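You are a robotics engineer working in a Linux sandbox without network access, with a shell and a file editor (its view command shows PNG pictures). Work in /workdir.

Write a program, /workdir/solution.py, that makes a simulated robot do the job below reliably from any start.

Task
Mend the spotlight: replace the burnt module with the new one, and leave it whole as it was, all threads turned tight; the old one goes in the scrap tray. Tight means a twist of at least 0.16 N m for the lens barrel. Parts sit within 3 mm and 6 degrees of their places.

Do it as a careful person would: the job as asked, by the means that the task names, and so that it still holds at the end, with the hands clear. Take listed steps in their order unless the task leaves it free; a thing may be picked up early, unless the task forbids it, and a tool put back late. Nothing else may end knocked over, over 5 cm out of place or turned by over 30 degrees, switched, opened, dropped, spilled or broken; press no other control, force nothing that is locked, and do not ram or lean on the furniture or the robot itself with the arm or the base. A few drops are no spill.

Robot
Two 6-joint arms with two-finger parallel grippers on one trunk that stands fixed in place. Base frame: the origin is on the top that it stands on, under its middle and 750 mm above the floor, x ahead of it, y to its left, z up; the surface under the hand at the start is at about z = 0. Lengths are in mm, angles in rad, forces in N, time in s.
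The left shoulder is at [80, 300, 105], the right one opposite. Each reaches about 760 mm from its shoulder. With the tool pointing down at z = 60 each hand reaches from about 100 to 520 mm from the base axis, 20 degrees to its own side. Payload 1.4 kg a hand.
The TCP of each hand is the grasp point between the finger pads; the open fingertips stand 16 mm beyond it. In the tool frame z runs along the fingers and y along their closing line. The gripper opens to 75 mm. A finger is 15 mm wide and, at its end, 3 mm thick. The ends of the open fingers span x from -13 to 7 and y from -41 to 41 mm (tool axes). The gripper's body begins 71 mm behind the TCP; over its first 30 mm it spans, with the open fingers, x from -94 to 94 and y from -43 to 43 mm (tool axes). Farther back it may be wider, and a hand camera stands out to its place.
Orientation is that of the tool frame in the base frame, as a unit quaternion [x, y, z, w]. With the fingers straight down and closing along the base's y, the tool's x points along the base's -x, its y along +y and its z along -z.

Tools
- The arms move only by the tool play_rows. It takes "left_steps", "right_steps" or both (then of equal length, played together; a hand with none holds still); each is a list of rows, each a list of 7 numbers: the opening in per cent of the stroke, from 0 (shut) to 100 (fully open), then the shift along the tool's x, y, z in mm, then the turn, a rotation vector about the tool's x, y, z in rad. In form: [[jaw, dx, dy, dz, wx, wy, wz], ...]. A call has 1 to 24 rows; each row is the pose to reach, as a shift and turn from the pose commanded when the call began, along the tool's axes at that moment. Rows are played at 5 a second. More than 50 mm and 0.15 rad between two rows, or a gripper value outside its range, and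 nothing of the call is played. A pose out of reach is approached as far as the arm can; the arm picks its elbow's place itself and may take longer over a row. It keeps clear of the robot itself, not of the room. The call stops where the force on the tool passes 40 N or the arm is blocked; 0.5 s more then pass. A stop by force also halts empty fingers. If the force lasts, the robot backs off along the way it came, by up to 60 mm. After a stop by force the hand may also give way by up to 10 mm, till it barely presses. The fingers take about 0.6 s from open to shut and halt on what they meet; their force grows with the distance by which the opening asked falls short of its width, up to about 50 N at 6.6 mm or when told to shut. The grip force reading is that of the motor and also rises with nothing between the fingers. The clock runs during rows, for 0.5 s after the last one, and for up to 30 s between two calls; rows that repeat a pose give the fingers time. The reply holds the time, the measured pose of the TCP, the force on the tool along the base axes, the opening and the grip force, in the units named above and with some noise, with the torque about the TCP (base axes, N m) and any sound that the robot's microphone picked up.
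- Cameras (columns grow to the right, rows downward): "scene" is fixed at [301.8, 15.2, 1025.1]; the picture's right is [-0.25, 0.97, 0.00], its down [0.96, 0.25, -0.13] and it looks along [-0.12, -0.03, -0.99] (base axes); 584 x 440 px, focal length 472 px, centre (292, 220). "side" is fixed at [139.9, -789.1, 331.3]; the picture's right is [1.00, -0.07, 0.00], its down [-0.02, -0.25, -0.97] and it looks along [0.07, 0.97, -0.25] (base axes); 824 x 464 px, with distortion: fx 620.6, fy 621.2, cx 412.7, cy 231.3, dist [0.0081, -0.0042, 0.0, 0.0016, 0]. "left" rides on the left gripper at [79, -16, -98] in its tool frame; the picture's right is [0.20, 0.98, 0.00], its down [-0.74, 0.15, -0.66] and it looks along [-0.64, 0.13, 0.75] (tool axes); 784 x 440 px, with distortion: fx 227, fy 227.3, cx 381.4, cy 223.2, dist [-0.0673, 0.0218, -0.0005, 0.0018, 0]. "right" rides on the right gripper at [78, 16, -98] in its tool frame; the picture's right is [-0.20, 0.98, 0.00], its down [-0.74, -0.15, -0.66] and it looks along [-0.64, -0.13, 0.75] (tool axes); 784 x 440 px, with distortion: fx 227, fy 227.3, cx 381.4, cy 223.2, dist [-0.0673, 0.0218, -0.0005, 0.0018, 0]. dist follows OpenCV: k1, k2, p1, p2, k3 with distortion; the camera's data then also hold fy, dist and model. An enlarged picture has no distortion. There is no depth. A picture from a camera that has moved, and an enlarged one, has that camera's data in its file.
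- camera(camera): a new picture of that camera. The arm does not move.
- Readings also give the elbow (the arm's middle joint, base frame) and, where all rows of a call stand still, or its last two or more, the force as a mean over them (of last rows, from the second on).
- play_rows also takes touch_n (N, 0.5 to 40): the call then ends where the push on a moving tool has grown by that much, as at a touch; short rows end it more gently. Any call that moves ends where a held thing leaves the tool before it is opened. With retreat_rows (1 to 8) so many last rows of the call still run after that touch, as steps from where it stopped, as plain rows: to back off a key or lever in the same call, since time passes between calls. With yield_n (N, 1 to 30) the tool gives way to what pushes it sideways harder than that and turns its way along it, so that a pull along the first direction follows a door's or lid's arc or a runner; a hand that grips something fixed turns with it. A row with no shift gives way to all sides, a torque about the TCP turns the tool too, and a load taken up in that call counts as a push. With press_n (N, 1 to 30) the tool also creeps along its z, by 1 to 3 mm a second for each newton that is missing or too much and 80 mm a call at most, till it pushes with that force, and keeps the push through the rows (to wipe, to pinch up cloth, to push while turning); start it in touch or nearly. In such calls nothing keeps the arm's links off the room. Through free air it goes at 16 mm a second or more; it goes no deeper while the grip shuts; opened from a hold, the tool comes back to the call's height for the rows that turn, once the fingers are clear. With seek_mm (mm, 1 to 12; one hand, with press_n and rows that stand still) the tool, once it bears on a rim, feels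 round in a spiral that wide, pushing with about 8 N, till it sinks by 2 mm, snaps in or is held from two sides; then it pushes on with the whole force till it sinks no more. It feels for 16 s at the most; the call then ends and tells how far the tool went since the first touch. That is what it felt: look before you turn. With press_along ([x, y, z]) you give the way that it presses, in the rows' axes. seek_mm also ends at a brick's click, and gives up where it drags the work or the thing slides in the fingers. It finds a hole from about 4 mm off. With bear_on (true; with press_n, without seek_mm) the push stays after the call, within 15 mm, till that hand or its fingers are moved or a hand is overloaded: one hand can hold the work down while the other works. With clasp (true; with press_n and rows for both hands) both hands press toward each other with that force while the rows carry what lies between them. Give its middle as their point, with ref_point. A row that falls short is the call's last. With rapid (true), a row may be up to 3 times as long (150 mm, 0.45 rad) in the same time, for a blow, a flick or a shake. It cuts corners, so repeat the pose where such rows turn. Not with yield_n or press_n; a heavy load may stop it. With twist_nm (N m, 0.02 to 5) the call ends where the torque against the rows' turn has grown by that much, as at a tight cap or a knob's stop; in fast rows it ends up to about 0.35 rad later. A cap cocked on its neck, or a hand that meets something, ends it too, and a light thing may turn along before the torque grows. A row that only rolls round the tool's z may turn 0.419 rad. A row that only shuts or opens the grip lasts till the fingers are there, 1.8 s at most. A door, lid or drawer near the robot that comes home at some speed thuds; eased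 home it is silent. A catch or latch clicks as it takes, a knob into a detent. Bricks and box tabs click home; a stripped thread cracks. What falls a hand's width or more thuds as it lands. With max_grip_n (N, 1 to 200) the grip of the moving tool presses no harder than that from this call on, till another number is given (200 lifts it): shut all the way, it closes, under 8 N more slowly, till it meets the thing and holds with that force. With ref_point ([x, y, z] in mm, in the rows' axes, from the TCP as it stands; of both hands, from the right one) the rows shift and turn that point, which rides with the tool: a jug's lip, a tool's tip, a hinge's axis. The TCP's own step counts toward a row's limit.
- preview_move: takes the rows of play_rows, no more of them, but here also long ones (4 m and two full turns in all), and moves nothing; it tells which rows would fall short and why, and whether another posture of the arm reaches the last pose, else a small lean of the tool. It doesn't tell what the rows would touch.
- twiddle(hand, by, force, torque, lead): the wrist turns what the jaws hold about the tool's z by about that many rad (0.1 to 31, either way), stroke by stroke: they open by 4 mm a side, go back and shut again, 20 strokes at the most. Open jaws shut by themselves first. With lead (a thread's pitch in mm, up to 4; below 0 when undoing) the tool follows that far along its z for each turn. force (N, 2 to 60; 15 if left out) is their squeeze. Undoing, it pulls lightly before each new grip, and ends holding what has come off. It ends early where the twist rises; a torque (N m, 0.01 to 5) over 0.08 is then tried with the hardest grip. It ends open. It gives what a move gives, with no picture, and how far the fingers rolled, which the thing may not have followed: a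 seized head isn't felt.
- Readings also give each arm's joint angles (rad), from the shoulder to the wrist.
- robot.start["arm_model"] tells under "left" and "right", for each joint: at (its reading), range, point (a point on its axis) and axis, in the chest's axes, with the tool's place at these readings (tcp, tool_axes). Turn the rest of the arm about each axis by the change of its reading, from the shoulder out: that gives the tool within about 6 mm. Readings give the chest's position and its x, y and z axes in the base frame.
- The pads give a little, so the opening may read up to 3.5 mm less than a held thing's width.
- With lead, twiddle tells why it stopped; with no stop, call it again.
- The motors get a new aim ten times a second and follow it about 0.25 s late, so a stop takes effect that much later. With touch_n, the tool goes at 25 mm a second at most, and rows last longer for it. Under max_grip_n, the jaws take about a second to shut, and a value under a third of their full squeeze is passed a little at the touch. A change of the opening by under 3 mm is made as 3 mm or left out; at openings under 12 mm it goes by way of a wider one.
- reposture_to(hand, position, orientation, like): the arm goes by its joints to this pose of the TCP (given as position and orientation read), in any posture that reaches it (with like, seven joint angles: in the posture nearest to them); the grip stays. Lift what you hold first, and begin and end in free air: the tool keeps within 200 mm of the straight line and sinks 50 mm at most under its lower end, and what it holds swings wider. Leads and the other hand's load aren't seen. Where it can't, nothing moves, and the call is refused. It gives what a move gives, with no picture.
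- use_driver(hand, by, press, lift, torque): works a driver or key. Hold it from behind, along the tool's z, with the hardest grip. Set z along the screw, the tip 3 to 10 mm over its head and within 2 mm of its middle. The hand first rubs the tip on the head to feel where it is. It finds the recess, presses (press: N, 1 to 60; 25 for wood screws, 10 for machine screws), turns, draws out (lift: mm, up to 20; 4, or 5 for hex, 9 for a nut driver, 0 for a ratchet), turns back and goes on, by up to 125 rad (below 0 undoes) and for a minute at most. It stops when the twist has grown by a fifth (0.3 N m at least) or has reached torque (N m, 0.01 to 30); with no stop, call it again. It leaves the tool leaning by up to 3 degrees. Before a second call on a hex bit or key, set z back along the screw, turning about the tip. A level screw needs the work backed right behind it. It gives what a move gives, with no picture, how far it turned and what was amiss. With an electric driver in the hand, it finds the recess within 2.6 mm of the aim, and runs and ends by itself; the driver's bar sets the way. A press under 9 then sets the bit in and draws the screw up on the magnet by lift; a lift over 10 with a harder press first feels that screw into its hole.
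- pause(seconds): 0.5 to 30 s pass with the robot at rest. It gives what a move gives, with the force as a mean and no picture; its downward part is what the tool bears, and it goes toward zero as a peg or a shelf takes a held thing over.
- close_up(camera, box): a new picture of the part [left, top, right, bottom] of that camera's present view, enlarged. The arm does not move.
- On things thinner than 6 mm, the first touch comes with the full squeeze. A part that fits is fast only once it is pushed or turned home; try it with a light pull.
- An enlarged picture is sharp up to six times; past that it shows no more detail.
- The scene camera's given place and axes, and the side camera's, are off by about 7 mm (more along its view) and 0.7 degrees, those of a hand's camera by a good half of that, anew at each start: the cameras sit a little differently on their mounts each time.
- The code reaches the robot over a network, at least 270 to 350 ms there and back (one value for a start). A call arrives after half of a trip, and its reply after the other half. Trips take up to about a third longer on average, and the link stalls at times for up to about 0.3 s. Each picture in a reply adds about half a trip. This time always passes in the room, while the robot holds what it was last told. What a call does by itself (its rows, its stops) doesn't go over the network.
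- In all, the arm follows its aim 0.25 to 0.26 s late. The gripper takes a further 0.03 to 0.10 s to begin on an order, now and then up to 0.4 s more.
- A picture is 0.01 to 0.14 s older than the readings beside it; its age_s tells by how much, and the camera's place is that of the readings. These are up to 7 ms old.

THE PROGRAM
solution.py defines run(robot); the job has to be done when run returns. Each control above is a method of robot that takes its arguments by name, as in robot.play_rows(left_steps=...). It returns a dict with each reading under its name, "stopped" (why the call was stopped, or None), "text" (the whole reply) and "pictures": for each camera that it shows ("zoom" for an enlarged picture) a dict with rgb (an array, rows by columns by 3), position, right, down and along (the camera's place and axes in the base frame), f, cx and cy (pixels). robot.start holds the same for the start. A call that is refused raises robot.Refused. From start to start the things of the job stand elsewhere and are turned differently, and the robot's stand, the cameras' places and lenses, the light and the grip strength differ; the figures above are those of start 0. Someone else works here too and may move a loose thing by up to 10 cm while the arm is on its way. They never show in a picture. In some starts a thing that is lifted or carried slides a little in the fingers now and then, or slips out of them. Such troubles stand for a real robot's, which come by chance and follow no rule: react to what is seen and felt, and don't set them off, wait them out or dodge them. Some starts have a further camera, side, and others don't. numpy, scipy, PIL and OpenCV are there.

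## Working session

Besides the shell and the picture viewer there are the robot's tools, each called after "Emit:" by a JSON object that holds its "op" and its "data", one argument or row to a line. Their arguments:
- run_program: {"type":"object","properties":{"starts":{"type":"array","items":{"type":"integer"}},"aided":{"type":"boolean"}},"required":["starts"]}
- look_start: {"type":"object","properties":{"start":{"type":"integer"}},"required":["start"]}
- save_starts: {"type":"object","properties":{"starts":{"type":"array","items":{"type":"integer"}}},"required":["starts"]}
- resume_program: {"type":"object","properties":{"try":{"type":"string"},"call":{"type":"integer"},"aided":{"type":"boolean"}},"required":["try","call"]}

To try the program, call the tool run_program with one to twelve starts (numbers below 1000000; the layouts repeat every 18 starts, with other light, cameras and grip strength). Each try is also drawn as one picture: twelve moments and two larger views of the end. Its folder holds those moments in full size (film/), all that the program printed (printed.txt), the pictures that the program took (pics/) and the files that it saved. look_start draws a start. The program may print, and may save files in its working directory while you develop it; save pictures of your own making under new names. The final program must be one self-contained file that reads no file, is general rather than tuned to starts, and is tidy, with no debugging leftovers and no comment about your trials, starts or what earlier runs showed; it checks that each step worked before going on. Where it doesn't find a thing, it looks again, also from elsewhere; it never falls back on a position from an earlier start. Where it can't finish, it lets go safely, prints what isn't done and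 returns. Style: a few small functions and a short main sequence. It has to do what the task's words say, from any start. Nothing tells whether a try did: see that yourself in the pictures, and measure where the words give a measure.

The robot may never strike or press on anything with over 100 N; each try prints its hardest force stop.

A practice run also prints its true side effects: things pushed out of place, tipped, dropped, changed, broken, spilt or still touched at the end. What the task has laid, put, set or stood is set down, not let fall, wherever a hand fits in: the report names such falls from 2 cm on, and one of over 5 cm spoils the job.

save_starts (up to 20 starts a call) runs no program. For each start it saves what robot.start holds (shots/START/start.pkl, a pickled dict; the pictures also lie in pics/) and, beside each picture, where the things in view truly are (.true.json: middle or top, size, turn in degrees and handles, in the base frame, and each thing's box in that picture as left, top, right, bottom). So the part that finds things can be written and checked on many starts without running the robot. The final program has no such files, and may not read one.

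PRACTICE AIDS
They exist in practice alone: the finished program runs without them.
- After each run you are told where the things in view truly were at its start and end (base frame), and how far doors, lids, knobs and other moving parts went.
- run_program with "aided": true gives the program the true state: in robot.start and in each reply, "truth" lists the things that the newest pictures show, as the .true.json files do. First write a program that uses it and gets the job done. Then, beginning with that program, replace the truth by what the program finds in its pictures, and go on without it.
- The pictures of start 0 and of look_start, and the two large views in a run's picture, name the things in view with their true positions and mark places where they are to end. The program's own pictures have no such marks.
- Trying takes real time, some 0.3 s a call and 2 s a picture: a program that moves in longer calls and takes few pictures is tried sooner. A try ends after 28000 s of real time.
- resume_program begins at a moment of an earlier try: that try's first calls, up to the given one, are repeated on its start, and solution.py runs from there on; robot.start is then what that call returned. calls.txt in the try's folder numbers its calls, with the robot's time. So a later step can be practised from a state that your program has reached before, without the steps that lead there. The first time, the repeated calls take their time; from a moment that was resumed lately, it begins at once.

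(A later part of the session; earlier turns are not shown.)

Emit:
{"op": "run_program", "data": {
  "starts": [3,5,10,13,6,9,16,17,100,101,102,103],
  "aided": true
}}

```text
start 3: the program ran to its end; ended at 659 s after 309 calls; force stops 0; side effects: none; picture: runs/024_start3/film.png
truly, at the start (base frame, mm): spotlight body middle [207.0, -152.0, 41.0], turned -27.0 degrees; new module middle [221.0, 116.0, 9.0], turned -40.0 degrees; reflector cup middle [206.0, -152.0, 96.0], turned -27.0 degrees; lens barrel middle [207.0, -152.0, 91.0], turned -27.0 degrees; burnt module middle [207.0, -152.0, 83.0], turned -27.0 degrees; scrap top [205.0, 240.0, 4.0], turned -87.0 degrees; scrap tray middle [205.0, 240.0, 14.0], turned -87.0 degrees; blue tote middle [575.0, -450.0, 50.0], turned -91.0 degrees; leaflet middle [569.0, -62.0, 133.0], turned -93.0 degrees
truly, at the end (base frame, mm): spotlight body middle [207.0, -152.0, 41.0], turned -27.0 degrees; new module middle [221.0, 116.0, 9.0], turned -40.0 degrees; reflector cup middle [321.0, -217.0, 11.0], turned -50.0 degrees; lens barrel middle [272.0, -34.0, 29.0], turned -93.0 degrees; burnt module middle [355.0, -238.0, 9.0], turned -86.0 degrees; scrap top [205.0, 240.0, 4.0], turned -87.0 degrees; scrap tray middle [205.0, 240.0, 14.0], turned -87.0 degrees; blue tote middle [575.0, -450.0, 50.0], turned -91.0 degrees
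0.5 -1.6] [ 0.2 -0.1  0. ] at [-5.  -2.  56.1] [ 0.1 -0.2 -0.1] TRUE [321.0, -217.0] yaw -50.0 tilt 0 z 0.0
[82 626s]    play r 6  p [ 195.6 -163.7   82.6] lag [ 0.2  0.1 -1.8] [ 0.1 -0.2 -0.5] F [0.0, -0.1, 0.2] Mz 0.02 open 61.6
[83 626s] fix 0.91 [ 0.3  0.1 -0.1] [-0.1 -0.1 -0.1]
[83 626s] see reflector cup 0.61 [-0.   0.1 -1. ] [-0.1  0.1  0.4] at [-5.1 -1.9 55.2] [ 0.1 -0.1  0.3] TRUE [321.0, -217.0] yaw -50.0 tilt 0 z 0.0
[83 629s]    play r 5  p [ 194.5 -163.5   80.4] lag [ 0.4  0.4 -5. ] [ 0.1  0.1 -0.5] F [0.0, -0.7, 5.2] Mz 0.05 open 61.5
[83 631s]    play r 3  p [ 194.9 -163.9   80.3] lag [ 0.2  1.  -7.1] [ 0.1  0.3 -0.2] F [-0.7, -1.1, 7.0] Mz 0.05 open 61.4
[83 632s]    play r 3  p [ 194.6 -163.6   80.1] lag [ 0.5  1.2 -9.1] [ 0.1  0.6 -0.1] F [-1.3, -2.7, 9.2] Mz 0.12 open 61.4
[83 634s]    play r 3  p [ 195. -164.   80.] lag [  0.2   2.  -11.1] [0.1 0.8 0.1] F [-0.8, -2.8, 10.7] Mz 0.07 open 61.4
[83 635s]    play r 3  p [ 194.8 -163.9   79.9] lag [  0.2   2.5 -13. ] [-0.2  0.8  0.2] F [-3.2, -1.1, 12.7] Mz -0.14 open 61.4
[83 637s]    play r 3  p [ 194.8 -163.7   79.2] lag [  0.1   2.8 -14.2] [-0.4  0.7  0.1] F [-3.2, -2.3, 14.6] Mz -0.14 open 61.4
[83 638s]    play r 3  p [ 194.4 -163.3   79.5] lag [  0.5   2.8 -15.9] [-0.6  0.8  0.2] F [-3.0, -3.7, 16.0] Mz -0.13 open 61.4
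[83 640s]    play r 3  p [ 194.4 -163.4   78.9] lag [  0.7   3.  -16.9] [-0.7  0.9  0.2] F [-4.2, -3.8, 17.3] Mz -0.13 open 61.4
[83 641s]    play r 2  p [ 194.2 -163.5   77.7] lag [  1.2   3.1 -16.9] [-0.4  0.5  0.3] F [-3.2, -3.6, 18.2] Mz -0.11 open 61.4
[83 642s]    play r 2  p [ 194.5 -163.4   79.6] lag [  0.3   1.6 -10.4] [-0.7  0.7  0.2] F [-2.3, -2.4, 11.0] Mz -0.08 open 61.4
[83 648s]    play r 2 {'max_grip_n': 8} p [ 196.  -162.4   79.8] lag [ -1.2   0.6 -10.6] [-0.6  0.9  0.2] F [-0.8, -4.3, 8.8] Mz -0.03 open 43.4
[83 648s] TROUBLE the fingers did not close on the reflector cup
Setback: the fingers did not close on the reflector cup
[83 652s]    play r 2  p [ 197.6 -163.7   80.1] lag [ -2.8   1.9 -11. ] [-0.4  1.5  0. ] F [-1.6, -2.8, 8.5] Mz 0.04 open 59.1
[83 657s]    play r 24  p [ 258.4 -467.2  158.5] lag [ 0.2 -0.4  0.7] [ 0.8 -0.   0.2] F [-1.5, 0.3, -1.6] Mz 0.0 open 59.3
[83 659s]    play r 2  p [ 258.2 -467.1  158.6] lag [ 0.4 -0.5  0.6] [ 0.6 -0.1  0.2] F [-0.6, 1.4, -1.2] Mz 0.05 open 59.3
Not done: take_off reflector cup, scrap burnt module, put_on new module, put_on reflector cup, screw_on lens barrel, scrap burnt module
real 1014.7566320896149

start 5: the program ran to its end; ended at 713 s after 346 calls; force stops 0; side effects: none; picture: runs/024_start5/film.png
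truly, at the start (base frame, mm): spotlight body middle [157.0, 0.0, 41.0], turned -137.0 degrees; new module middle [286.0, -195.0, 9.0], turned -151.0 degrees; reflector cup middle [157.0, 0.0, 96.0], turned -137.0 degrees; lens barrel middle [157.0, 0.0, 91.0], turned -137.0 degrees; burnt module middle [157.0, 0.0, 83.0], turned -137.0 degrees; scrap top [255.0, 240.0, 4.0], turned -87.0 degrees; scrap tray middle [255.0, 240.0, 14.0], turned -87.0 degrees; leaflet middle [546.0, 127.0, 133.0], turned -106.0 degrees; blue tote middle [625.0, -450.0, 50.0], turned -91.0 degrees
truly, at the end (base frame, mm): spotlight body middle [157.0, -1.0, 41.0], turned -137.0 degrees; new module middle [157.0, 0.0, 83.0], turned -137.0 degrees; reflector cup middle [157.0, 0.0, 96.0], turned -137.0 degrees; lens barrel middle [157.0, -1.0, 91.0], turned 172.0 degrees; burnt module middle [252.0, 241.0, 13.0], turned -26.0 degrees; scrap top [255.0, 240.0, 4.0], turned -87.0 degrees; scrap tray middle [255.0, 240.0, 14.0], turned -87.0 degrees; blue tote middle [625.0, -450.0, 50.0], turned -91.0 degrees
lag [-0.8 -1.3 -2.2] [-1.1  0.8 -0.7] F [-0.9, 0.7, -0.3] Mz 0.05 open 53.5
[99 674s]    play r 7 {'twist_nm': 0.3} p [167.4  -4.1 108.5] lag [-0.8 -1.3 -2.6] [-1.2  0.8 -0.6] F [0.4, 1.2, -0.4] Mz 0.02 open 53.5
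[100 674s] fix 0.94 [ 0.1 -0.2 -0.2] [-0. -0. -0.]
[100 674s] see lens barrel 0.86 [ 0.1  0.1 -0.6] [ 0.  0. -0.] at [ 0.3  0.2 62.4] [  0.1  -0.1 -13.9] TRUE [157.0, -1.0] yaw -106.0 tilt 0 z 63.0
[100 676s]    play r 2  p [167.4  -5.3 106.9] lag [-0.7 -0.4 -1. ] [-0.8  0.6 -0.6] F [0.9, -0.2, 0.4] Mz 0.02 open 74.5
[100 680s]    play r 15  p [168.2  -7.6 107.3] lag [1.8 1.4 0.5] [-0.5  0.6  0.4] F [-0.7, -0.8, -0.7] Mz 0.0 open 74.5
[100 682s]    play r 2 {'max_grip_n': 25} p [170.1  -5.5 107.6] lag [ 0.  -0.7  0.1] [-0.7  1.  -0. ] F [0.6, -0.9, 0.2] Mz 0.03 open 53.5
[100 688s]    play r 24 {'twist_nm': 0.3} p [168.2  -5.2 107.2] lag [ 0.2 -1.4 -0.4] [-0.2 -0.1 -0.8] F [1.0, 2.3, 1.7] Mz 0.06 open 53.5
[100 696s]    play r 24 {'twist_nm': 0.3} p [167.6  -4.7 107.3] lag [-0.8 -1.1 -1.7] [-0.9  0.9 -2.3] F [-0.2, -0.5, -0.2] Mz 0.3 open 53.5
[100 698s]    play r 7 {'twist_nm': 0.3} p [167.3  -5.2 107.4] lag [-0.9 -0.2 -2.1] [-0.1  0.9 -9.2] F [1.0, -0.1, 0.7] Mz -0.08 open 53.5 stopped in row 4 (right hand): the torque grew by the amount asked; the commanded pose is now the measured one
[101 698s] fix 0.93 [-0.4  0.3  0.1] [-0.   0.1 -0.2]
[101 698s] see lens barrel 0.84 [-0.2 -0.1 -0.2] [-0.1  0.1 -0. ] at [ 0.1  0.1 62.2] [ -0.   -0.  -13.9] TRUE [157.0, -1.0] yaw 172.0 tilt 0 z 62.0
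[101 700s]    play r 2  p [166.8  -4.7 107.5] lag [ 0.1 -0.1  0. ] [-0.1  0.1 -1. ] F [0.7, -0.4, -0.5] Mz 0.17 open 53.5
[101 701s]    play r 2  p [166.7  -4.7 107.5] lag [ 0.2 -0.1  0. ] [-0.1  0.1 -1.9] F [0.3, 0.1, -0.7] Mz 0.25 open 53.5
[101 702s]    play r 2  p [166.6  -4.7 107.4] lag [ 0.4 -0.1  0.1] [-0.   0.2 -2.9] F [0.6, -0.1, 1.2] Mz 0.39 open 53.5
[101 704s]    play r 2  p [167.4  -4.3 107.3] lag [-0.4 -0.5  0.2] [-0.5  0.1 -0.7] F [0.4, -0.7, -0.1] Mz 0.03 open 74.5
[101 704s] STEP scrap burnt module
[101 710s]    play r 24  p [ 309.4 -382.7  150. ] lag [ 0.7 -0.   2.2] [ 0.5  0.3 -0.3] F [0.4, 0.0, 0.0] Mz -0.01 open 74.5
[101 712s]    play r 8  p [ 259.3 -464.8  158. ] lag [-0.3 -2.7  1.6] [ 0.3  0.2 -0.1] F [-1.5, 0.2, -0.6] Mz 0.04 open 74.5
[101 712s] find body 0.8790216 [168.  -4.]
[101 712s] find tray 58.0 [263.71 233.     0.  ]
[101 712s] find burnt module 0.7221159 [264. 238.   0.] [72.76 54.7  41.53] next 0.1626589
real 1118.3896958827972

start 10: the program ran to its end; ended at 651 s after 324 calls; force stops 0; side effects: none; picture: runs/024_start10/film.png
truly, at the start (base frame, mm): spotlight body middle [339.0, -89.0, 41.0], turned -59.0 degrees; new module middle [405.0, -239.0, 9.0], turned -118.0 degrees; reflector cup middle [339.0, -89.0, 96.0], turned -59.0 degrees; lens barrel middle [339.0, -89.0, 91.0], turned -59.0 degrees; burnt module middle [339.0, -89.0, 83.0], turned -59.0 degrees; scrap top [305.0, 190.0, 4.0], turned -87.0 degrees; scrap tray middle [305.0, 190.0, 14.0], turned -87.0 degrees; leaflet middle [594.0, -67.0, 133.0], turned -99.0 degrees; blue tote middle [675.0, -500.0, 50.0], turned -91.0 degrees
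truly, at the end (base frame, mm): spotlight body middle [339.0, -89.0, 41.0], turned -59.0 degrees; new module middle [338.0, -89.0, 83.0], turned -59.0 degrees; reflector cup middle [338.0, -89.0, 96.0], turned -67.0 degrees; lens barrel middle [339.0, -89.0, 91.0], turned -100.0 degrees; burnt module middle [311.0, 192.0, 13.0], turned -28.0 degrees; scrap top [305.0, 190.0, 4.0], turned -87.0 degrees; scrap tray middle [305.0, 190.0, 14.0], turned -87.0 degrees; blue tote middle [675.0, -500.0, 50.0], turned -91.0 degrees
0.3 -2.2] [-0.3  1.  -0.8] F [-0.3, -0.7, 0.5] Mz 0.06 open 53.7
[94 613s]    play r 18 {'twist_nm': 0.3} p [345.8 -92.3 109.3] lag [-2.1  1.1 -2.8] [-0.1  0.6 -0.7] F [-1.4, -2.6, 0.1] Mz 0.03 open 53.7
[95 613s] fix 0.95 [-0.1  0.4  0.2] [ 0.  -0.1 -0. ]
[95 613s] see lens barrel 0.97 [-0.  -0.1 -0.7] [-0.1  0.1 -0. ] at [ 0.2 -0.2 62.5] [   0.    -0.2 -149.6] TRUE [339.0, -89.0] yaw -2.0 tilt 0 z 63.0
[95 615s]    play r 2  p [345.3 -91.3 109.5] lag [-1.7  0.4 -2.9] [-0.2  0.6 -0.6] F [-0.5, -1.0, 0.4] Mz 0.03 open 74.8
[95 619s]    play r 17  p [345.1 -95.8 108.7] lag [ 0.9  1.2 -0.3] [-0.   0.4  0.4] F [-1.2, -0.3, -1.0] Mz -0.01 open 74.8
[95 622s]    play r 2 {'max_grip_n': 25} p [347.7 -95.2 109.1] lag [-1.7  0.6 -0.7] [-0.   0.8  0.3] F [-1.3, -0.2, -0.3] Mz -0.01 open 53.7
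[95 627s]    play r 24 {'twist_nm': 0.3} p [346.2 -94.4 109.2] lag [-1.8  0.4 -1.7] [ 0.1 -0.1 -0.8] F [1.9, 0.0, 2.6] Mz 0.06 open 53.7
[95 633s]    play r 24 {'twist_nm': 0.3} p [344.7 -92.5 108.8] lag [-1.2 -0.  -2.3] [-0.3  0.5 -1.4] F [-1.1, -0.9, 0.2] Mz 0.21 open 53.7
[95 637s]    play r 18 {'twist_nm': 0.3} p [344.7 -92.2 108.7] lag [-1.4  1.  -3. ] [ -0.2   0.7 -11.2] F [0.7, -0.3, 1.5] Mz -0.03 open 53.7 stopped in row 14 (right hand): the torque grew by the amount asked; the commanded pose is now the measured one
[96 637s] fix 0.95 [-0.3  0.4 -0.1] [ 0.  0. -0.]
[96 637s] see lens barrel 0.97 [-0.   0.1 -0.4] [ 0.  -0.1  0. ] at [ 0.2 -0.1 62.1] [   0.1   -0.2 -149.6] TRUE [339.0, -89.0] yaw -100.0 tilt 0 z 62.0
[96 639s]    play r 2  p [344.4 -91.8 108.6] lag [0.  0.  0.1] [-0.   0.1 -0.9] F [-0.7, -0.6, -0.5] Mz 0.19 open 53.7
[96 640s]    play r 2  p [344.3 -91.7 108.6] lag [ 0.1 -0.1  0.1] [ 0.1  0.1 -1.9] F [0.6, -1.9, -1.1] Mz 0.32 open 53.7
[96 641s]    play r 2  p [344.2 -91.6 108.6] lag [ 0.2 -0.2  0.1] [ 0.   0.1 -3. ] F [0.3, -2.7, -0.8] Mz 0.55 open 53.7
[96 643s]    play r 2  p [345.  -90.7 108.7] lag [-0.5 -1.1  0. ] [-0.4  0.3 -0.8] F [-0.1, -1.6, 0.0] Mz 0.01 open 74.8
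[96 643s] STEP scrap burnt module
[96 648s]    play r 24  p [ 286.9 -428.4  150.8] lag [-0.3 -1.1  1.7] [ 0.3  0.4 -0. ] F [-1.4, 1.7, -1.0] Mz -0.01 open 74.8
[96 650s]    play r 6  p [ 259.1 -467.1  158.4] lag [-0.4 -0.4  1.6] [ 0.5  0.3 -0.1] F [-1.5, 0.9, -0.6] Mz -0.02 open 74.8
[96 650s] find body 0.8473667 [346. -92.]
[96 650s] find tray 56.0 [308.67 182.33   0.  ]
[96 650s] find burnt module 0.7522634 [316. 188.   0.] [69.99 52.44 38.24] next 0.047183085
real 1056.4008693695068

start 13: the program ran to its end; ended at 686 s after 371 calls; force stops 0; side effects: none; picture: runs/024_start13/film.png
truly, at the start (base frame, mm): spotlight body middle [303.0, -106.0, 41.0], turned -71.0 degrees; new module middle [451.0, -112.0, 9.0], turned -143.0 degrees; reflector cup middle [303.0, -106.0, 96.0], turned -71.0 degrees; lens barrel middle [303.0, -106.0, 91.0], turned -71.0 degrees; burnt module middle [303.0, -106.0, 83.0], turned -71.0 degrees; scrap top [305.0, 90.0, 4.0], turned -87.0 degrees; scrap tray middle [305.0, 90.0, 14.0], turned -87.0 degrees; leaflet middle [640.0, -152.0, 133.0], turned -94.0 degrees; blue tote middle [675.0, -600.0, 50.0], turned -91.0 degrees
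truly, at the end (base frame, mm): spotlight body middle [303.0, -106.0, 41.0], turned -71.0 degrees; new module middle [303.0, -106.0, 83.0], turned -71.0 degrees; reflector cup middle [304.0, -106.0, 96.0], turned -71.0 degrees; lens barrel middle [303.0, -106.0, 91.0], turned -113.0 degrees; burnt module middle [310.0, 81.0, 13.0], turned -52.0 degrees; scrap top [305.0, 90.0, 4.0], turned -87.0 degrees; scrap tray middle [305.0, 90.0, 14.0], turned -87.0 degrees
n 53.5
[100 644s]    play r 24 {'twist_nm': 0.3} p [ 320.1 -108.4  107.2] lag [-0.7 -0.1  0.1] [-0.7  0.5 -0.7] F [-2.0, -1.3, -0.1] Mz 0.04 open 53.3
[100 649s]    play r 18 {'twist_nm': 0.3} p [ 320.3 -107.4  107.4] lag [-0.8  0.2 -0.8] [-0.6  0.6 -0.6] F [-0.7, -2.1, 0.1] Mz 0.05 open 53.3
[101 649s] fix 0.96 [ 0.2 -0.2 -0.2] [-0.   0.  -0.1]
[101 649s] see lens barrel 0.93 [-0.   0.  -0.6] [ 0. -0.  0.] at [ 0.1 -0.1 62.7] [  0.   -0.2 -83.6] TRUE [303.0, -106.0] yaw -12.0 tilt 0 z 63.0
[101 651s]    play r 2  p [ 320.8 -107.5  107.2] lag [-1.1  0.1 -0.8] [-0.7  0.7 -0. ] F [-1.1, -0.5, 0.0] Mz 0.03 open 75.0
[101 655s]    play r 18  p [ 323.3 -111.4  107.3] lag [-1.4  0.8  1.3] [-0.1  0.7  0.5] F [-0.3, 0.4, -1.2] Mz -0.01 open 75.0
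[101 657s]    play r 2 {'max_grip_n': 25} p [ 322.6 -111.   107.2] lag [-0.7  0.4  1.4] [-0.2  0.6  0.3] F [-1.2, 0.3, 0.4] Mz 0.04 open 53.1
[101 663s]    play r 24 {'twist_nm': 0.3} p [ 321.3 -110.2  107.1] lag [-1.   0.3  0.5] [ 0.  -0.  -0.8] F [-0.3, 0.7, 0.9] Mz 0.04 open 53.1
[101 669s]    play r 24 {'twist_nm': 0.3} p [ 320.8 -109.3  107.1] lag [-1.4  0.8 -0.4] [-0.3  0.8 -1.2] F [-1.0, -2.3, -0.1] Mz 0.17 open 53.1
[101 674s]    play r 18 {'twist_nm': 0.3} p [ 320.6 -108.4  107. ] lag [-1.1  1.1 -1. ] [ 0.   0.6 -8.2] F [-0.3, 0.6, 0.6] Mz -0.11 open 53.1 stopped in row 16 (right hand): the torque grew by the amount asked; the commanded pose is now the measured one
[102 674s] fix 0.94 [-0.2  0.6  0.1] [-0.   0.  -0.1]
[102 674s] see lens barrel 0.93 [ 0.  -0.  -0.6] [0. 0. 0.] at [ 0.2 -0.1 62.1] [  0.   -0.1 -83.6] TRUE [303.0, -106.0] yaw -113.0 tilt 0 z 62.0
[102 675s]    play r 2  p [ 320.1 -107.2  107.1] lag [ 0.3 -0.5  0. ] [-0.  0. -1.] F [0.4, -1.3, -0.1] Mz 0.21 open 53.1
[102 677s]    play r 2  p [ 320.2 -107.3  107.1] lag [ 0.2 -0.4  0. ] [ 0.1  0.1 -2. ] F [0.9, -1.3, 0.3] Mz 0.42 open 53.1
[102 678s]    play r 2  p [ 320.4 -106.4  107.2] lag [ 0.  -1.3 -0.1] [-0.4  0.2 -0.7] F [-0.2, -0.1, 0.1] Mz 0.04 open 75.0
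[102 678s] STEP scrap burnt module
[102 684s]    play r 24  p [ 284.3 -430.7  151.2] lag [ 2.2 -0.6  1.3] [ 0.2 -0.1  0.2] F [-1.6, 0.3, -2.8] Mz -0.02 open 75.0
[102 686s]    play r 6  p [ 256.6 -465.9  158.5] lag [ 2.2 -1.6  1.4] [ 0.6 -0.3  0. ] F [0.2, -0.3, 0.7] Mz 0.01 open 75.0
[102 686s] find body 0.91147083 [ 322. -108.]
[102 686s] find tray 58.0 [322.3   90.57   0.  ]
[102 686s] find burnt module 0.8870116 [328.  80.   0.] [71.65 53.7  38.57] next 0.048285995
real 1093.5284190177917

start 6: the program ran to its end; ended at 654 s after 324 calls; force stops 0; side effects: none; picture: runs/024_start6/film.png
truly, at the start (base frame, mm): spotlight body middle [264.0, -79.0, 41.0], turned -87.0 degrees; new module middle [294.0, -197.0, 9.0], turned -170.0 degrees; reflector cup middle [264.0, -79.0, 96.0], turned -87.0 degrees; lens barrel middle [264.0, -79.0, 91.0], turned -87.0 degrees; burnt module middle [264.0, -79.0, 83.0], turned -87.0 degrees; scrap top [255.0, 140.0, 4.0], turned -87.0 degrees; scrap tray middle [255.0, 140.0, 14.0], turned -87.0 degrees; leaflet middle [565.0, 14.0, 133.0], turned -104.0 degrees; blue tote middle [625.0, -550.0, 50.0], turned -91.0 degrees
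truly, at the end (base frame, mm): spotlight body middle [264.0, -79.0, 41.0], turned -87.0 degrees; new module middle [264.0, -78.0, 83.0], turned 93.0 degrees; reflector cup middle [264.0, -78.0, 96.0], turned -103.0 degrees; lens barrel middle [264.0, -79.0, 91.0], turned -128.0 degrees; burnt module middle [258.0, 135.0, 13.0], turned -69.0 degrees; scrap top [255.0, 140.0, 4.0], turned -87.0 degrees; scrap tray middle [255.0, 140.0, 14.0], turned -87.0 degrees; blue tote middle [625.0, -550.0, 50.0], turned -91.0 degrees
[-2.2 -0.4 -2. ] [-0.5  0.3 -0.5] F [0.3, 1.1, 0.5] Mz 0.02 open 53.8
[95 615s]    play r 18 {'twist_nm': 0.3} p [274.  -75.8 109. ] lag [-2.6  0.3 -2.5] [-0.5  0.1 -0.3] F [0.8, -0.6, -0.3] Mz 0.02 open 53.8
[96 615s] fix 0.97 [ 0.2 -0.2 -0.2] [ 0. -0. -0.]
[96 615s] see lens barrel 0.89 [ 0.  -0.1 -0.6] [-0.1 -0.  -0. ] at [ 0.1 -0.  62.7] [ -0.   -0.  -56.8] TRUE [264.0, -79.0] yaw -32.0 tilt 0 z 63.0
[96 618s]    play r 2  p [274.1 -76.1 108.9] lag [-2.6  0.3 -2.5] [-0.5  0.1 -0.3] F [-0.6, -0.7, -0.2] Mz 0.01 open 74.8
[96 622s]    play r 17  p [274.7 -78.1 108.1] lag [-0.2 -0.3  0.2] [-0.2  0.3  0.6] F [-0.9, -0.2, -0.6] Mz -0.03 open 74.8
[96 624s]    play r 2 {'max_grip_n': 25} p [275.7 -78.  108.8] lag [-1.2 -0.4 -0.6] [-0.2  0.1  0.3] F [-2.1, -0.5, 0.4] Mz -0.03 open 53.9
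[96 630s]    play r 24 {'twist_nm': 0.3} p [274.8 -76.8 108.7] lag [-2.  -1.3 -1.4] [-0.1 -0.4 -0.3] F [1.0, -0.3, 1.1] Mz 0.04 open 53.9
[96 636s]    play r 24 {'twist_nm': 0.3} p [274.4 -76.5 108.5] lag [-2.8 -0.3 -2. ] [-0.6  0.3 -1.4] F [-0.5, 0.3, 0.8] Mz 0.15 open 53.9
[96 640s]    play r 18 {'twist_nm': 0.3} p [274.3 -76.8 108.7] lag [-2.   1.2 -2.8] [ -0.4   0.5 -13.3] F [-0.1, 0.4, 0.3] Mz -0.1 open 53.9 stopped in row 12 (right hand): the torque grew by the amount asked; the commanded pose is now the measured one
[97 640s] fix 0.95 [-0.4  0.9  0. ] [-0.  -0.  -0.1]
[97 640s] see lens barrel 0.90 [-0.1  0.1 -0.5] [-0.   0.1  0. ] at [ 0.   0.  62.2] [ -0.    0.1 -56.8] TRUE [264.0, -79.0] yaw -128.0 tilt 0 z 62.0
[97 642s]    play r 2  p [274.  -76.1 108.7] lag [-0.2  0.1  0.1] [ 0.1  0.1 -1. ] F [-1.0, 0.0, -0.1] Mz 0.13 open 53.9
[97 643s]    play r 2  p [273.7 -75.7 108.7] lag [ 0.1 -0.2  0.1] [-0.1  0.1 -2. ] F [0.8, -0.9, 0.7] Mz 0.34 open 53.9
[97 644s]    play r 2  p [273.6 -75.7 108.7] lag [ 0.2 -0.2  0.1] [ 0.   0.2 -2.8] F [0.9, -1.3, -0.4] Mz 0.5 open 53.9
[97 646s]    play r 2  p [272.9 -74.4 108.3] lag [ 0.8 -1.5  0.4] [-0.6 -0.1 -0.9] F [0.7, -0.2, -0.1] Mz 0.03 open 74.9
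[97 646s] STEP scrap burnt module
[97 652s]    play r 24  p [ 289.7 -422.   151.1] lag [-1.  -2.2  1.4] [ 0.5 -0.1  0.1] F [-1.7, 1.6, -0.8] Mz -0.02 open 74.9
[97 654s]    play r 6  p [ 259.4 -465.6  158.3] lag [-0.5 -1.8  1.6] [ 0.3 -0.1  0.1] F [-0.3, 0.0, -0.2] Mz -0.03 open 74.9
[97 654s] find body 0.85994226 [274. -76.]
[97 654s] find tray 56.0 [260.5  140.09   0.  ]
[97 654s] find burnt module 0.82614076 [264. 134.   0.] [79.95 61.3  44.22] next 0.012330021
real 1066.126345872879

start 9: the program ran to its end; ended at 738 s after 367 calls; force stops 0; side effects: none; picture: runs/024_start9/film.png
truly, at the start (base frame, mm): spotlight body middle [181.0, -90.0, 41.0], turned -67.0 degrees; new module middle [369.0, -83.0, 9.0], turned 133.0 degrees; reflector cup middle [181.0, -90.0, 96.0], turned -67.0 degrees; lens barrel middle [181.0, -90.0, 91.0], turned -67.0 degrees; burnt module middle [181.0, -90.0, 83.0], turned -67.0 degrees; scrap top [305.0, 190.0, 4.0], turned -87.0 degrees; scrap tray middle [305.0, 190.0, 14.0], turned -87.0 degrees; leaflet middle [607.0, 60.0, 133.0], turned -107.0 degrees; blue tote middle [675.0, -500.0, 50.0], turned -91.0 degrees
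truly, at the end (base frame, mm): spotlight body middle [181.0, -90.0, 41.0], turned -67.0 degrees; new module middle [181.0, -90.0, 83.0], turned 113.0 degrees; reflector cup middle [181.0, -90.0, 96.0], turned -63.0 degrees; lens barrel middle [181.0, -90.0, 91.0], turned -105.0 degrees; burnt module middle [309.0, 188.0, 13.0], turned -20.0 degrees; scrap top [305.0, 190.0, 4.0], turned -87.0 degrees; scrap tray middle [305.0, 190.0, 14.0], turned -87.0 degrees; blue tote middle [675.0, -500.0, 50.0], turned -91.0 degrees
-0.8  0.2  5.7] [ 0.1  0.3 -0.4] F [0.1, -1.2, -0.1] Mz 0.04 open 53.4
[101 699s]    play r 17 {'twist_nm': 0.3} p [178.6 -88.3 101.6] lag [-0.8  0.2  4.8] [ 0.1  0.4 -0.4] F [1.0, -1.2, -0.2] Mz 0.0 open 53.0
[102 699s] fix 0.94 [-0.1  0.2 -0. ] [-0.1  0.1 -0.1]
[102 699s] see lens barrel 0.88 [ 0.   0.  -0.6] [-0. -0. -0.] at [ 0.3  0.  62.7] [   0.1   -0.1 -122.2] TRUE [181.0, -90.0] yaw -8.0 tilt 0 z 63.0
[102 701s]    play r 2  p [177.9 -87.9 101.6] lag [-0.3 -0.1  4.8] [ 0.1  0.4 -0.4] F [0.5, -0.5, -0.3] Mz 0.02 open 75.1
[102 705s]    play r 17  p [181.9 -93.1 100.5] lag [-0.6  2.9  7.6] [1.3 0.5 0.1] F [-0.5, -0.5, 0.4] Mz 0.0 open 75.1
[102 708s]    play r 2 {'max_grip_n': 25} p [182.6 -91.9 100.6] lag [-1.3  1.7  7.5] [ 1.   0.4 -0.1] F [-2.0, -1.0, 0.0] Mz 0.0 open 53.0
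[102 713s]    play r 24 {'twist_nm': 0.3} p [179.6 -91.5 100.4] lag [0.  1.2 6.9] [ 1.1 -0.4 -0.2] F [0.7, 0.5, -0.1] Mz 0.05 open 53.0
[102 720s]    play r 24 {'twist_nm': 0.3} p [177.4 -90.1 100.6] lag [0.8 0.8 5.8] [ 0.5 -0.1 -1.2] F [1.0, -2.0, -0.7] Mz 0.2 open 53.0
[102 724s]    play r 17 {'twist_nm': 0.3} p [177.  -89.  100.7] lag [1.  0.9 5.3] [  0.8  -0.6 -13.1] F [0.9, -1.4, 1.8] Mz -0.11 open 53.0 stopped in row 12 (right hand): the torque grew by the amount asked; the commanded pose is now the measured one
[103 724s] fix 0.92 [-0.   0.1  0.2] [ 0.1 -0.1  0.2]
[103 724s] see lens barrel 0.90 [-0.1 -0.  -0.5] [-0.   0.1  0. ] at [ 0.2  0.  62.2] [   0.    -0.1 -122.2] TRUE [181.0, -90.0] yaw -104.0 tilt 0 z 62.0
[103 726s]    play r 2  p [177.2 -89.  100.9] lag [-0.2  0.1  0. ] [-0.   0.  -0.9] F [0.7, -1.7, 0.3] Mz 0.23 open 53.0
[103 727s]    play r 2  p [177.  -88.8 100.9] lag [ 0.  -0.1  0. ] [-0.1  0.1 -2.1] F [1.8, -1.5, 0.6] Mz 0.31 open 53.0
[103 728s]    play r 2  p [177.1 -88.9 100.9] lag [-0.1  0.   0. ] [-0.1  0.1 -3.1] F [1.8, -2.0, -0.4] Mz 0.47 open 53.0
[103 730s]    play r 2  p [176.6 -87.9 100.8] lag [ 0.3 -1.   0.1] [-0.7 -0.1 -0.9] F [0.1, -0.9, -0.9] Mz 0.01 open 75.1
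[103 730s] STEP scrap burnt module
[103 735s]    play r 24  p [ 272.8 -409.4  149.9] lag [ 1.1 -1.4  2.7] [0.3 0.3 0.2] F [-0.8, 1.2, -0.5] Mz 0.01 open 75.1
[103 738s]    play r 6  p [ 257.3 -468.8  158.9] lag [1.5 1.2 1. ] [ 0.4  0.1 -0.1] F [-0.1, 0.8, -1.7] Mz -0.03 open 75.1
[103 738s] find body 0.8907248 [180. -88.]
[103 738s] find tray 58.0 [305.65 189.52   0.  ]
[103 738s] find burnt module 0.7267211 [314. 190.   0.] [72.92 52.73 39.7 ] next 0.06534064
real 1102.7935981750488

start 16: the program ran to its end; ended at 600 s after 297 calls; force stops 0; side effects: none; picture: runs/024_start16/film.png
truly, at the start (base frame, mm): spotlight body middle [359.0, 42.0, 41.0], turned -136.0 degrees; new module middle [250.0, -205.0, 9.0], turned -159.0 degrees; reflector cup middle [359.0, 42.0, 96.0], turned -136.0 degrees; lens barrel middle [359.0, 42.0, 91.0], turned -136.0 degrees; burnt module middle [359.0, 42.0, 83.0], turned -136.0 degrees; scrap top [305.0, 290.0, 4.0], turned -87.0 degrees; scrap tray middle [305.0, 290.0, 14.0], turned -87.0 degrees; blue tote middle [675.0, -400.0, 50.0], turned -91.0 degrees; leaflet middle [669.0, 31.0, 133.0], turned -100.0 degrees
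truly, at the end (base frame, mm): spotlight body middle [359.0, 42.0, 41.0], turned -136.0 degrees; new module middle [250.0, -205.0, 9.0], turned -159.0 degrees; reflector cup middle [250.0, -37.0, 11.0], turned -136.0 degrees; lens barrel middle [277.0, 163.0, 29.0], turned 158.0 degrees; burnt module middle [212.0, -36.0, 9.0], turned -71.0 degrees; scrap top [305.0, 290.0, 4.0], turned -87.0 degrees; scrap tray middle [305.0, 290.0, 14.0], turned -87.0 degrees; blue tote middle [675.0, -400.0, 50.0], turned -91.0 degrees
 cup 0.59 [-0.3  0.  -1. ] [-0.   0.1  0. ] at [-5.3  0.1 55.2] [ 0.1 -0.3  0. ] TRUE [250.0, -37.0] yaw -136.0 tilt 0 z 0.0
[66 570s]    play l 4  p [361.6  47.2  80.2] lag [-2.  -0.2 -8.4] [0.2 0.6 0.6] F [-0.4, -0.2, 5.4] Mz 0.0 open 62.9
[66 572s]    play l 3  p [360.9  46.3  79.9] lag [ -2.3   0.1 -10.1] [0.4 0.8 0.9] F [0.4, -0.9, 6.6] Mz -0.01 open 62.9
[66 573s]    play l 3  p [361.2  46.2  79.9] lag [ -3.1   0.3 -11.9] [0.5 1.2 0.5] F [-0.2, -1.1, 7.1] Mz 0.03 open 62.9
[66 574s]    play l 3  p [361.   46.1  79.8] lag [ -3.6   0.6 -13.8] [0.8 1.4 0.2] F [1.2, -0.3, 7.9] Mz 0.01 open 62.9
[66 576s]    play l 3  p [361.2  46.3  79.6] lag [ -4.3   0.7 -15.5] [ 1.   1.6 -0. ] F [-0.8, 0.2, 7.9] Mz 0.02 open 62.9
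[66 577s]    play l 3  p [360.9  46.2  79.7] lag [ -4.7   1.  -17.2] [ 1.2  1.8 -0.2] F [-0.4, -0.9, 8.2] Mz 0.07 open 62.9
[66 579s]    play l 3  p [360.9  46.1  79.5] lag [ -5.2   1.3 -18.9] [ 1.2  2.1 -0.2] F [-0.8, 1.2, 8.6] Mz 0.15 open 62.9
[66 580s]    play l 3  p [360.9  46.2  79.6] lag [ -5.6   1.5 -20.5] [ 1.3  2.4 -0.3] F [-0.4, 0.6, 8.7] Mz 0.1 open 62.9
[66 581s]    play l 3  p [360.9  46.1  79.4] lag [ -6.1   1.9 -22.1] [ 1.5  2.7 -0.5] F [-1.5, 1.3, 9.2] Mz 0.12 open 62.9
[66 583s]    play l 3  p [360.8  46.2  79.4] lag [ -6.5   2.1 -23.7] [ 1.6  3.1 -0.6] F [-1.0, 1.1, 11.1] Mz 0.11 open 62.9
[66 584s]    play l 3  p [361.   46.9  79.4] lag [ -7.1   1.6 -25.3] [ 1.7  3.3 -0.8] F [-1.2, 0.8, 10.9] Mz 0.11 open 62.9
[66 586s]    play l 3  p [360.6  46.5  79.4] lag [ -7.2   1.7 -26.9] [ 1.8  3.5 -0.9] F [-1.7, 2.3, 12.1] Mz 0.18 open 62.9
[66 587s]    play l 2  p [360.8  46.4  79.8] lag [ -3.8   1.  -13.9] [ 1.   1.9 -0.4] F [-1.3, 1.9, 5.6] Mz 0.06 open 62.9
[66 590s]    play l 2 {'max_grip_n': 8} p [361.3  45.7  80.1] lag [ -4.3   1.7 -14.1] [ 1.   1.9 -0.4] F [0.0, 0.6, 5.9] Mz 0.03 open 43.4
[66 590s] TROUBLE the fingers did not close on the reflector cup
Setback: the fingers did not close on the reflector cup
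[66 593s]    play l 2  p [361.1  40.9  80.5] lag [ -4.2   6.4 -14.4] [ 2.   2.  -0.2] F [0.7, -0.9, 3.9] Mz 0.02 open 59.2
[66 598s]    play l 24  p [281.8 434.1 137.4] lag [-0.5  2.   1.1] [-0.3  0.2 -0.2] F [0.0, -0.7, -1.3] Mz 0.03 open 59.5
[66 600s]    play l 5  p [260.7 466.7 158.5] lag [-1.8  0.7  0.3] [-0.1 -0.1 -0.2] F [-0.2, -0.4, -1.4] Mz 0.02 open 59.5
Not done: take_off reflector cup, scrap burnt module, put_on new module, put_on reflector cup, screw_on lens barrel, scrap burnt module
real 926.2611749172211

start 17: the program ran to its end; ended at 637 s after 295 calls; force stops 0; side effects: none; picture: runs/024_start17/film.png
truly, at the start (base frame, mm): spotlight body middle [286.0, 85.0, 41.0], turned -40.0 degrees; new module middle [441.0, -25.0, 9.0], turned -92.0 degrees; reflector cup middle [286.0, 85.0, 96.0], turned -40.0 degrees; lens barrel middle [286.0, 85.0, 91.0], turned -40.0 degrees; burnt module middle [286.0, 85.0, 83.0], turned -40.0 degrees; scrap top [305.0, 290.0, 4.0], turned -87.0 degrees; scrap tray middle [305.0, 290.0, 14.0], turned -87.0 degrees; blue tote middle [675.0, -400.0, 50.0], turned -91.0 degrees; leaflet middle [667.0, 32.0, 133.0], turned -90.0 degrees
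truly, at the end (base frame, mm): spotlight body middle [286.0, 85.0, 41.0], turned -40.0 degrees; new module middle [286.0, 85.0, 83.0], turned -40.0 degrees; reflector cup middle [287.0, 85.0, 96.0], turned -37.0 degrees; lens barrel middle [286.0, 85.0, 91.0], turned -83.0 degrees; burnt module middle [306.0, 290.0, 13.0], turned 31.0 degrees; scrap top [305.0, 290.0, 4.0], turned -87.0 degrees; scrap tray middle [305.0, 290.0, 14.0], turned -87.0 degrees; blue tote middle [675.0, -400.0, 50.0], turned -91.0 degrees
m': 0.3} p [283.7  72.9 108.5] lag [-0.6  3.3 -2. ] [ 1.9  0.9 -0.6] F [-0.5, -0.9, -0.6] Mz 0.05 open 53.7
[90 597s]    play l 17 {'twist_nm': 0.3} p [283.7  72.8 108.4] lag [ 0.6  3.5 -2.4] [ 1.9  0.5 -0.4] F [-1.4, 0.4, 0.0] Mz 0.05 open 53.7
[91 597s] fix 0.96 [-0.1 -0.  -0.3] [-0.1  0.  -0.1]
[91 597s] see lens barrel 0.88 [-0.1  0.  -0.6] [ 0.   0.1 -0. ] at [-0.  -0.6 62.3] [  -0.2   -0.4 -116. ] TRUE [286.0, 85.0] yaw 16.0 tilt 0 z 63.0
[91 599s]    play l 2  p [284.2  73.6 108.1] lag [ 0.   2.7 -2.4] [ 1.7  0.8 -0.2] F [-1.1, 0.3, -1.0] Mz -0.02 open 74.7
[91 603s]    play l 17  p [280.9  74.  107.6] lag [ 0.4 -0.5  0.2] [0.9 0.4 0.2] F [-0.4, 1.0, -0.5] Mz 0.02 open 74.7
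[91 606s]    play l 2 {'max_grip_n': 25} p [281.5  72.5 107.7] lag [-0.1  1.  -0. ] [1.4 0.6 0.2] F [-0.1, 1.5, 0.5] Mz -0.06 open 53.6
[91 611s]    play l 24 {'twist_nm': 0.3} p [283.1  73.5 108. ] lag [-1.4  1.7 -1.1] [ 0.7  0.5 -0.6] F [-0.4, -1.1, 0.3] Mz 0.03 open 53.3
[91 617s]    play l 24 {'twist_nm': 0.3} p [283.4  73.4 107.8] lag [-0.3  2.8 -1.9] [ 1.7  0.8 -1.1] F [-0.3, -0.9, 1.1] Mz 0.13 open 53.2
[91 623s]    play l 17 {'twist_nm': 0.3} p [283.1  71.9 107.5] lag [ 1.2  4.6 -2.2] [ 2.1 -0.4 -6.9] F [-0.6, 0.4, 1.6] Mz -0.1 open 53.1 stopped in row 15 (left hand): the torque grew by the amount asked; the commanded pose is now the measured one
[92 623s] fix 0.95 [ 0.7  0.6 -0.2] [ 0.2 -0.1  0. ]
[92 623s] see lens barrel 0.92 [-0.  -0.1 -0.5] [-0.1  0.   0. ] at [-0.  -0.7 61.7] [  -0.3   -0.4 -116. ] TRUE [286.0, 85.0] yaw -82.0 tilt 0 z 62.0
[92 625s]    play l 2  p [283.8  72.5 107.3] lag [0. 0. 0.] [-0.1  0.1 -0.8] F [-1.3, -0.5, 0.3] Mz 0.25 open 53.0
[92 626s]    play l 2  p [283.8  72.5 107.2] lag [0.  0.  0.1] [ 0.   0.1 -1.8] F [-0.5, 0.0, 0.8] Mz 0.29 open 53.0
[92 627s]    play l 2  p [283.9  72.6 107.2] lag [-0.1 -0.1  0.1] [ 0.1  0.  -2.8] F [-1.1, -1.5, 0.4] Mz 0.38 open 53.0
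[92 629s]    play l 2  p [285.3  72.7 107. ] lag [-1.5 -0.3  0.3] [ 0.1  0.9 -0.8] F [0.4, 0.6, 0.0] Mz 0.01 open 75.0
[92 629s] STEP scrap burnt module
[92 634s]    play l 24  p [287.  422.3 151.4] lag [1.2 2.  0.8] [0.3 0.9 0.5] F [-1.9, -1.3, -0.9] Mz 0.04 open 75.0
[92 637s]    play l 6  p [257.7 466.2 158.9] lag [1.2 1.1 0.8] [0.  0.7 0.3] F [-1.0, -0.4, 0.4] Mz 0.02 open 75.0
[92 637s] find body 0.8777251 [286.  72.]
[92 637s] find tray 58.0 [303.61 273.32   0.  ]
[92 637s] find burnt module 0.9138912 [306. 276.   0.] [77.25 56.49 38.43] next 0.07364035
real 1001.0564968585968

start 100: the program ran to its end; ended at 750 s after 367 calls; force stops 0; side effects: none; picture: runs/024_start100/film.png
truly, at the start (base frame, mm): spotlight body middle [339.0, -89.0, 41.0], turned -59.0 degrees; new module middle [405.0, -239.0, 9.0], turned -118.0 degrees; reflector cup middle [339.0, -89.0, 96.0], turned -59.0 degrees; lens barrel middle [339.0, -89.0, 91.0], turned -59.0 degrees; burnt module middle [339.0, -89.0, 83.0], turned -59.0 degrees; scrap top [305.0, 190.0, 4.0], turned -87.0 degrees; scrap tray middle [305.0, 190.0, 14.0], turned -87.0 degrees; leaflet middle [594.0, -67.0, 133.0], turned -99.0 degrees; blue tote middle [675.0, -500.0, 50.0], turned -91.0 degrees
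truly, at the end (base frame, mm): spotlight body middle [339.0, -89.0, 41.0], turned -59.0 degrees; new module middle [338.0, -89.0, 83.0], turned -59.0 degrees; reflector cup middle [338.0, -89.0, 96.0], turned -64.0 degrees; lens barrel middle [339.0, -89.0, 91.0], turned -90.0 degrees; burnt module middle [309.0, 190.0, 13.0], turned -29.0 degrees; scrap top [305.0, 190.0, 4.0], turned -87.0 degrees; scrap tray middle [305.0, 190.0, 14.0], turned -87.0 degrees; blue tote middle [675.0, -500.0, 50.0], turned -91.0 degrees
-1.1] [-0.6  1.  -0.7] F [-2.4, -0.6, -0.2] Mz 0.04 open 53.0
[105 709s]    play r 18 {'twist_nm': 0.3} p [333.9 -95.3 108. ] lag [-0.3  0.1 -1.5] [-0.5  1.1 -0.8] F [-1.0, -1.2, -0.5] Mz 0.07 open 53.3
[106 709s] fix 0.97 [ 0.4 -0.3 -0.1] [ 0.  0. -0.]
[106 709s] see lens barrel 0.85 [-0.  -0.  -0.6] [-0.1  0.  -0. ] at [ 0.2 -0.2 62.7] [   0.1   -0.2 -143.9] TRUE [339.0, -89.0] yaw 17.0 tilt 0 z 63.0
[106 711s]    play r 2  p [334.3 -95.2 107. ] lag [-0.3 -0.2 -0.6] [-0.6  1.  -0.3] F [-0.9, -0.8, 0.6] Mz 0.03 open 75.0
[106 715s]    play r 17  p [336.7 -98.7 108.6] lag [-0.5  0.1 -0.1] [-0.6  1.3  0.7] F [-1.3, -0.2, -0.6] Mz -0.01 open 75.0
[106 718s]    play r 2 {'max_grip_n': 25} p [337.4 -98.3 108.7] lag [-1.2 -0.3 -0.2] [-0.6  1.2  0.5] F [-1.4, -1.0, 0.6] Mz 0.03 open 53.6
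[106 724s]    play r 24 {'twist_nm': 0.3} p [335.6 -97.6 108.3] lag [-1.1 -0.5 -0.7] [-0.5  0.5 -0.6] F [-0.6, 0.7, 0.0] Mz 0.06 open 53.3
[106 729s]    play r 24 {'twist_nm': 0.3} p [334.3 -96.3 107.8] lag [-0.8 -0.2 -1.1] [-0.6  1.1 -1.1] F [-1.2, -0.5, -0.3] Mz 0.11 open 53.3
[106 736s]    play r 18 {'twist_nm': 0.3} p [334.4 -95.4 107.7] lag [-0.9  0.2 -1.7] [-0.3  1.3 -4.2] F [0.9, 1.1, -0.1] Mz -0.05 open 53.3 stopped in row 18 (right hand): the torque grew by the amount asked; the commanded pose is now the measured one
[107 736s] fix 0.96 [-0.1 -0.2 -0.1] [-0.  -0.1 -0. ]
[107 736s] see lens barrel 0.85 [ 0.   0.  -0.6] [ 0.  0. -0.] at [ 0.2 -0.1 62. ] [   0.1   -0.1 -143.9] TRUE [339.0, -89.0] yaw -90.0 tilt 0 z 62.0
[107 738s]    play r 2  p [334.1 -95.2 107.6] lag [ 0.2 -0.3  0. ] [-0.   0.1 -1. ] F [0.5, -0.6, 0.0] Mz 0.19 open 53.3
[107 739s]    play r 2  p [334.1 -95.3 107.6] lag [ 0.2 -0.2  0. ] [-0.   0.1 -2.2] F [-0.5, -0.9, 0.4] Mz 0.3 open 53.3
[107 740s]    play r 2  p [334.2 -95.3 107.6] lag [ 0.1 -0.2  0. ] [ 0.1  0.1 -3.2] F [-0.1, -1.3, -0.3] Mz 0.49 open 53.3
[107 742s]    play r 2  p [334.1 -94.4 107.6] lag [ 0.3 -1.2  0. ] [-0.5  0.1 -0.6] F [0.1, -1.9, -0.6] Mz 0.01 open 75.0
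[107 742s] STEP scrap burnt module
[107 747s]    play r 24  p [ 281.7 -427.6  151. ] lag [ 3.8 -1.1  1.4] [0.7 0.2 0.5] F [0.2, 1.1, -0.9] Mz -0.02 open 75.0
[107 749s]    play r 6  p [ 254.4 -466.6  158.8] lag [ 4.3 -1.1  1.2] [0.6 0.1 0.6] F [0.5, 0.5, -0.8] Mz 0.0 open 75.0
[107 749s] find body 0.8494152 [336. -96.]
[107 749s] find tray 56.0 [306.21 183.69   0.  ]
[107 749s] find burnt module 0.908359 [310. 184.   0.] [70.16 52.91 36.72] next 0.07027342
real 1140.178017616272

start 101: the program ran to its end; ended at 673 s after 326 calls; force stops 0; side effects: none; picture: runs/024_start101/film.png
truly, at the start (base frame, mm): spotlight body middle [214.0, 9.0, 41.0], turned -105.0 degrees; new module middle [383.0, -103.0, 9.0], turned -104.0 degrees; reflector cup middle [214.0, 9.0, 96.0], turned -105.0 degrees; lens barrel middle [214.0, 9.0, 91.0], turned -105.0 degrees; burnt module middle [214.0, 9.0, 83.0], turned -105.0 degrees; scrap top [305.0, 190.0, 4.0], turned -87.0 degrees; scrap tray middle [305.0, 190.0, 14.0], turned -87.0 degrees; leaflet middle [602.0, 56.0, 133.0], turned -99.0 degrees; blue tote middle [675.0, -500.0, 50.0], turned -91.0 degrees
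truly, at the end (base frame, mm): spotlight body middle [214.0, 9.0, 41.0], turned -105.0 degrees; new module middle [214.0, 9.0, 83.0], turned -105.0 degrees; reflector cup middle [214.0, 9.0, 96.0], turned -107.0 degrees; lens barrel middle [214.0, 9.0, 91.0], turned -139.0 degrees; burnt module middle [306.0, 193.0, 13.0], turned -65.0 degrees; scrap top [305.0, 190.0, 4.0], turned -87.0 degrees; scrap tray middle [305.0, 190.0, 14.0], turned -87.0 degrees; blue tote middle [675.0, -500.0, 50.0], turned -91.0 degrees
4] lag [ 1.7 -0.2  0.4] [-0.3 -0.   0. ] F [0.2, -0.2, 0.4] Mz 0.04 open 53.2
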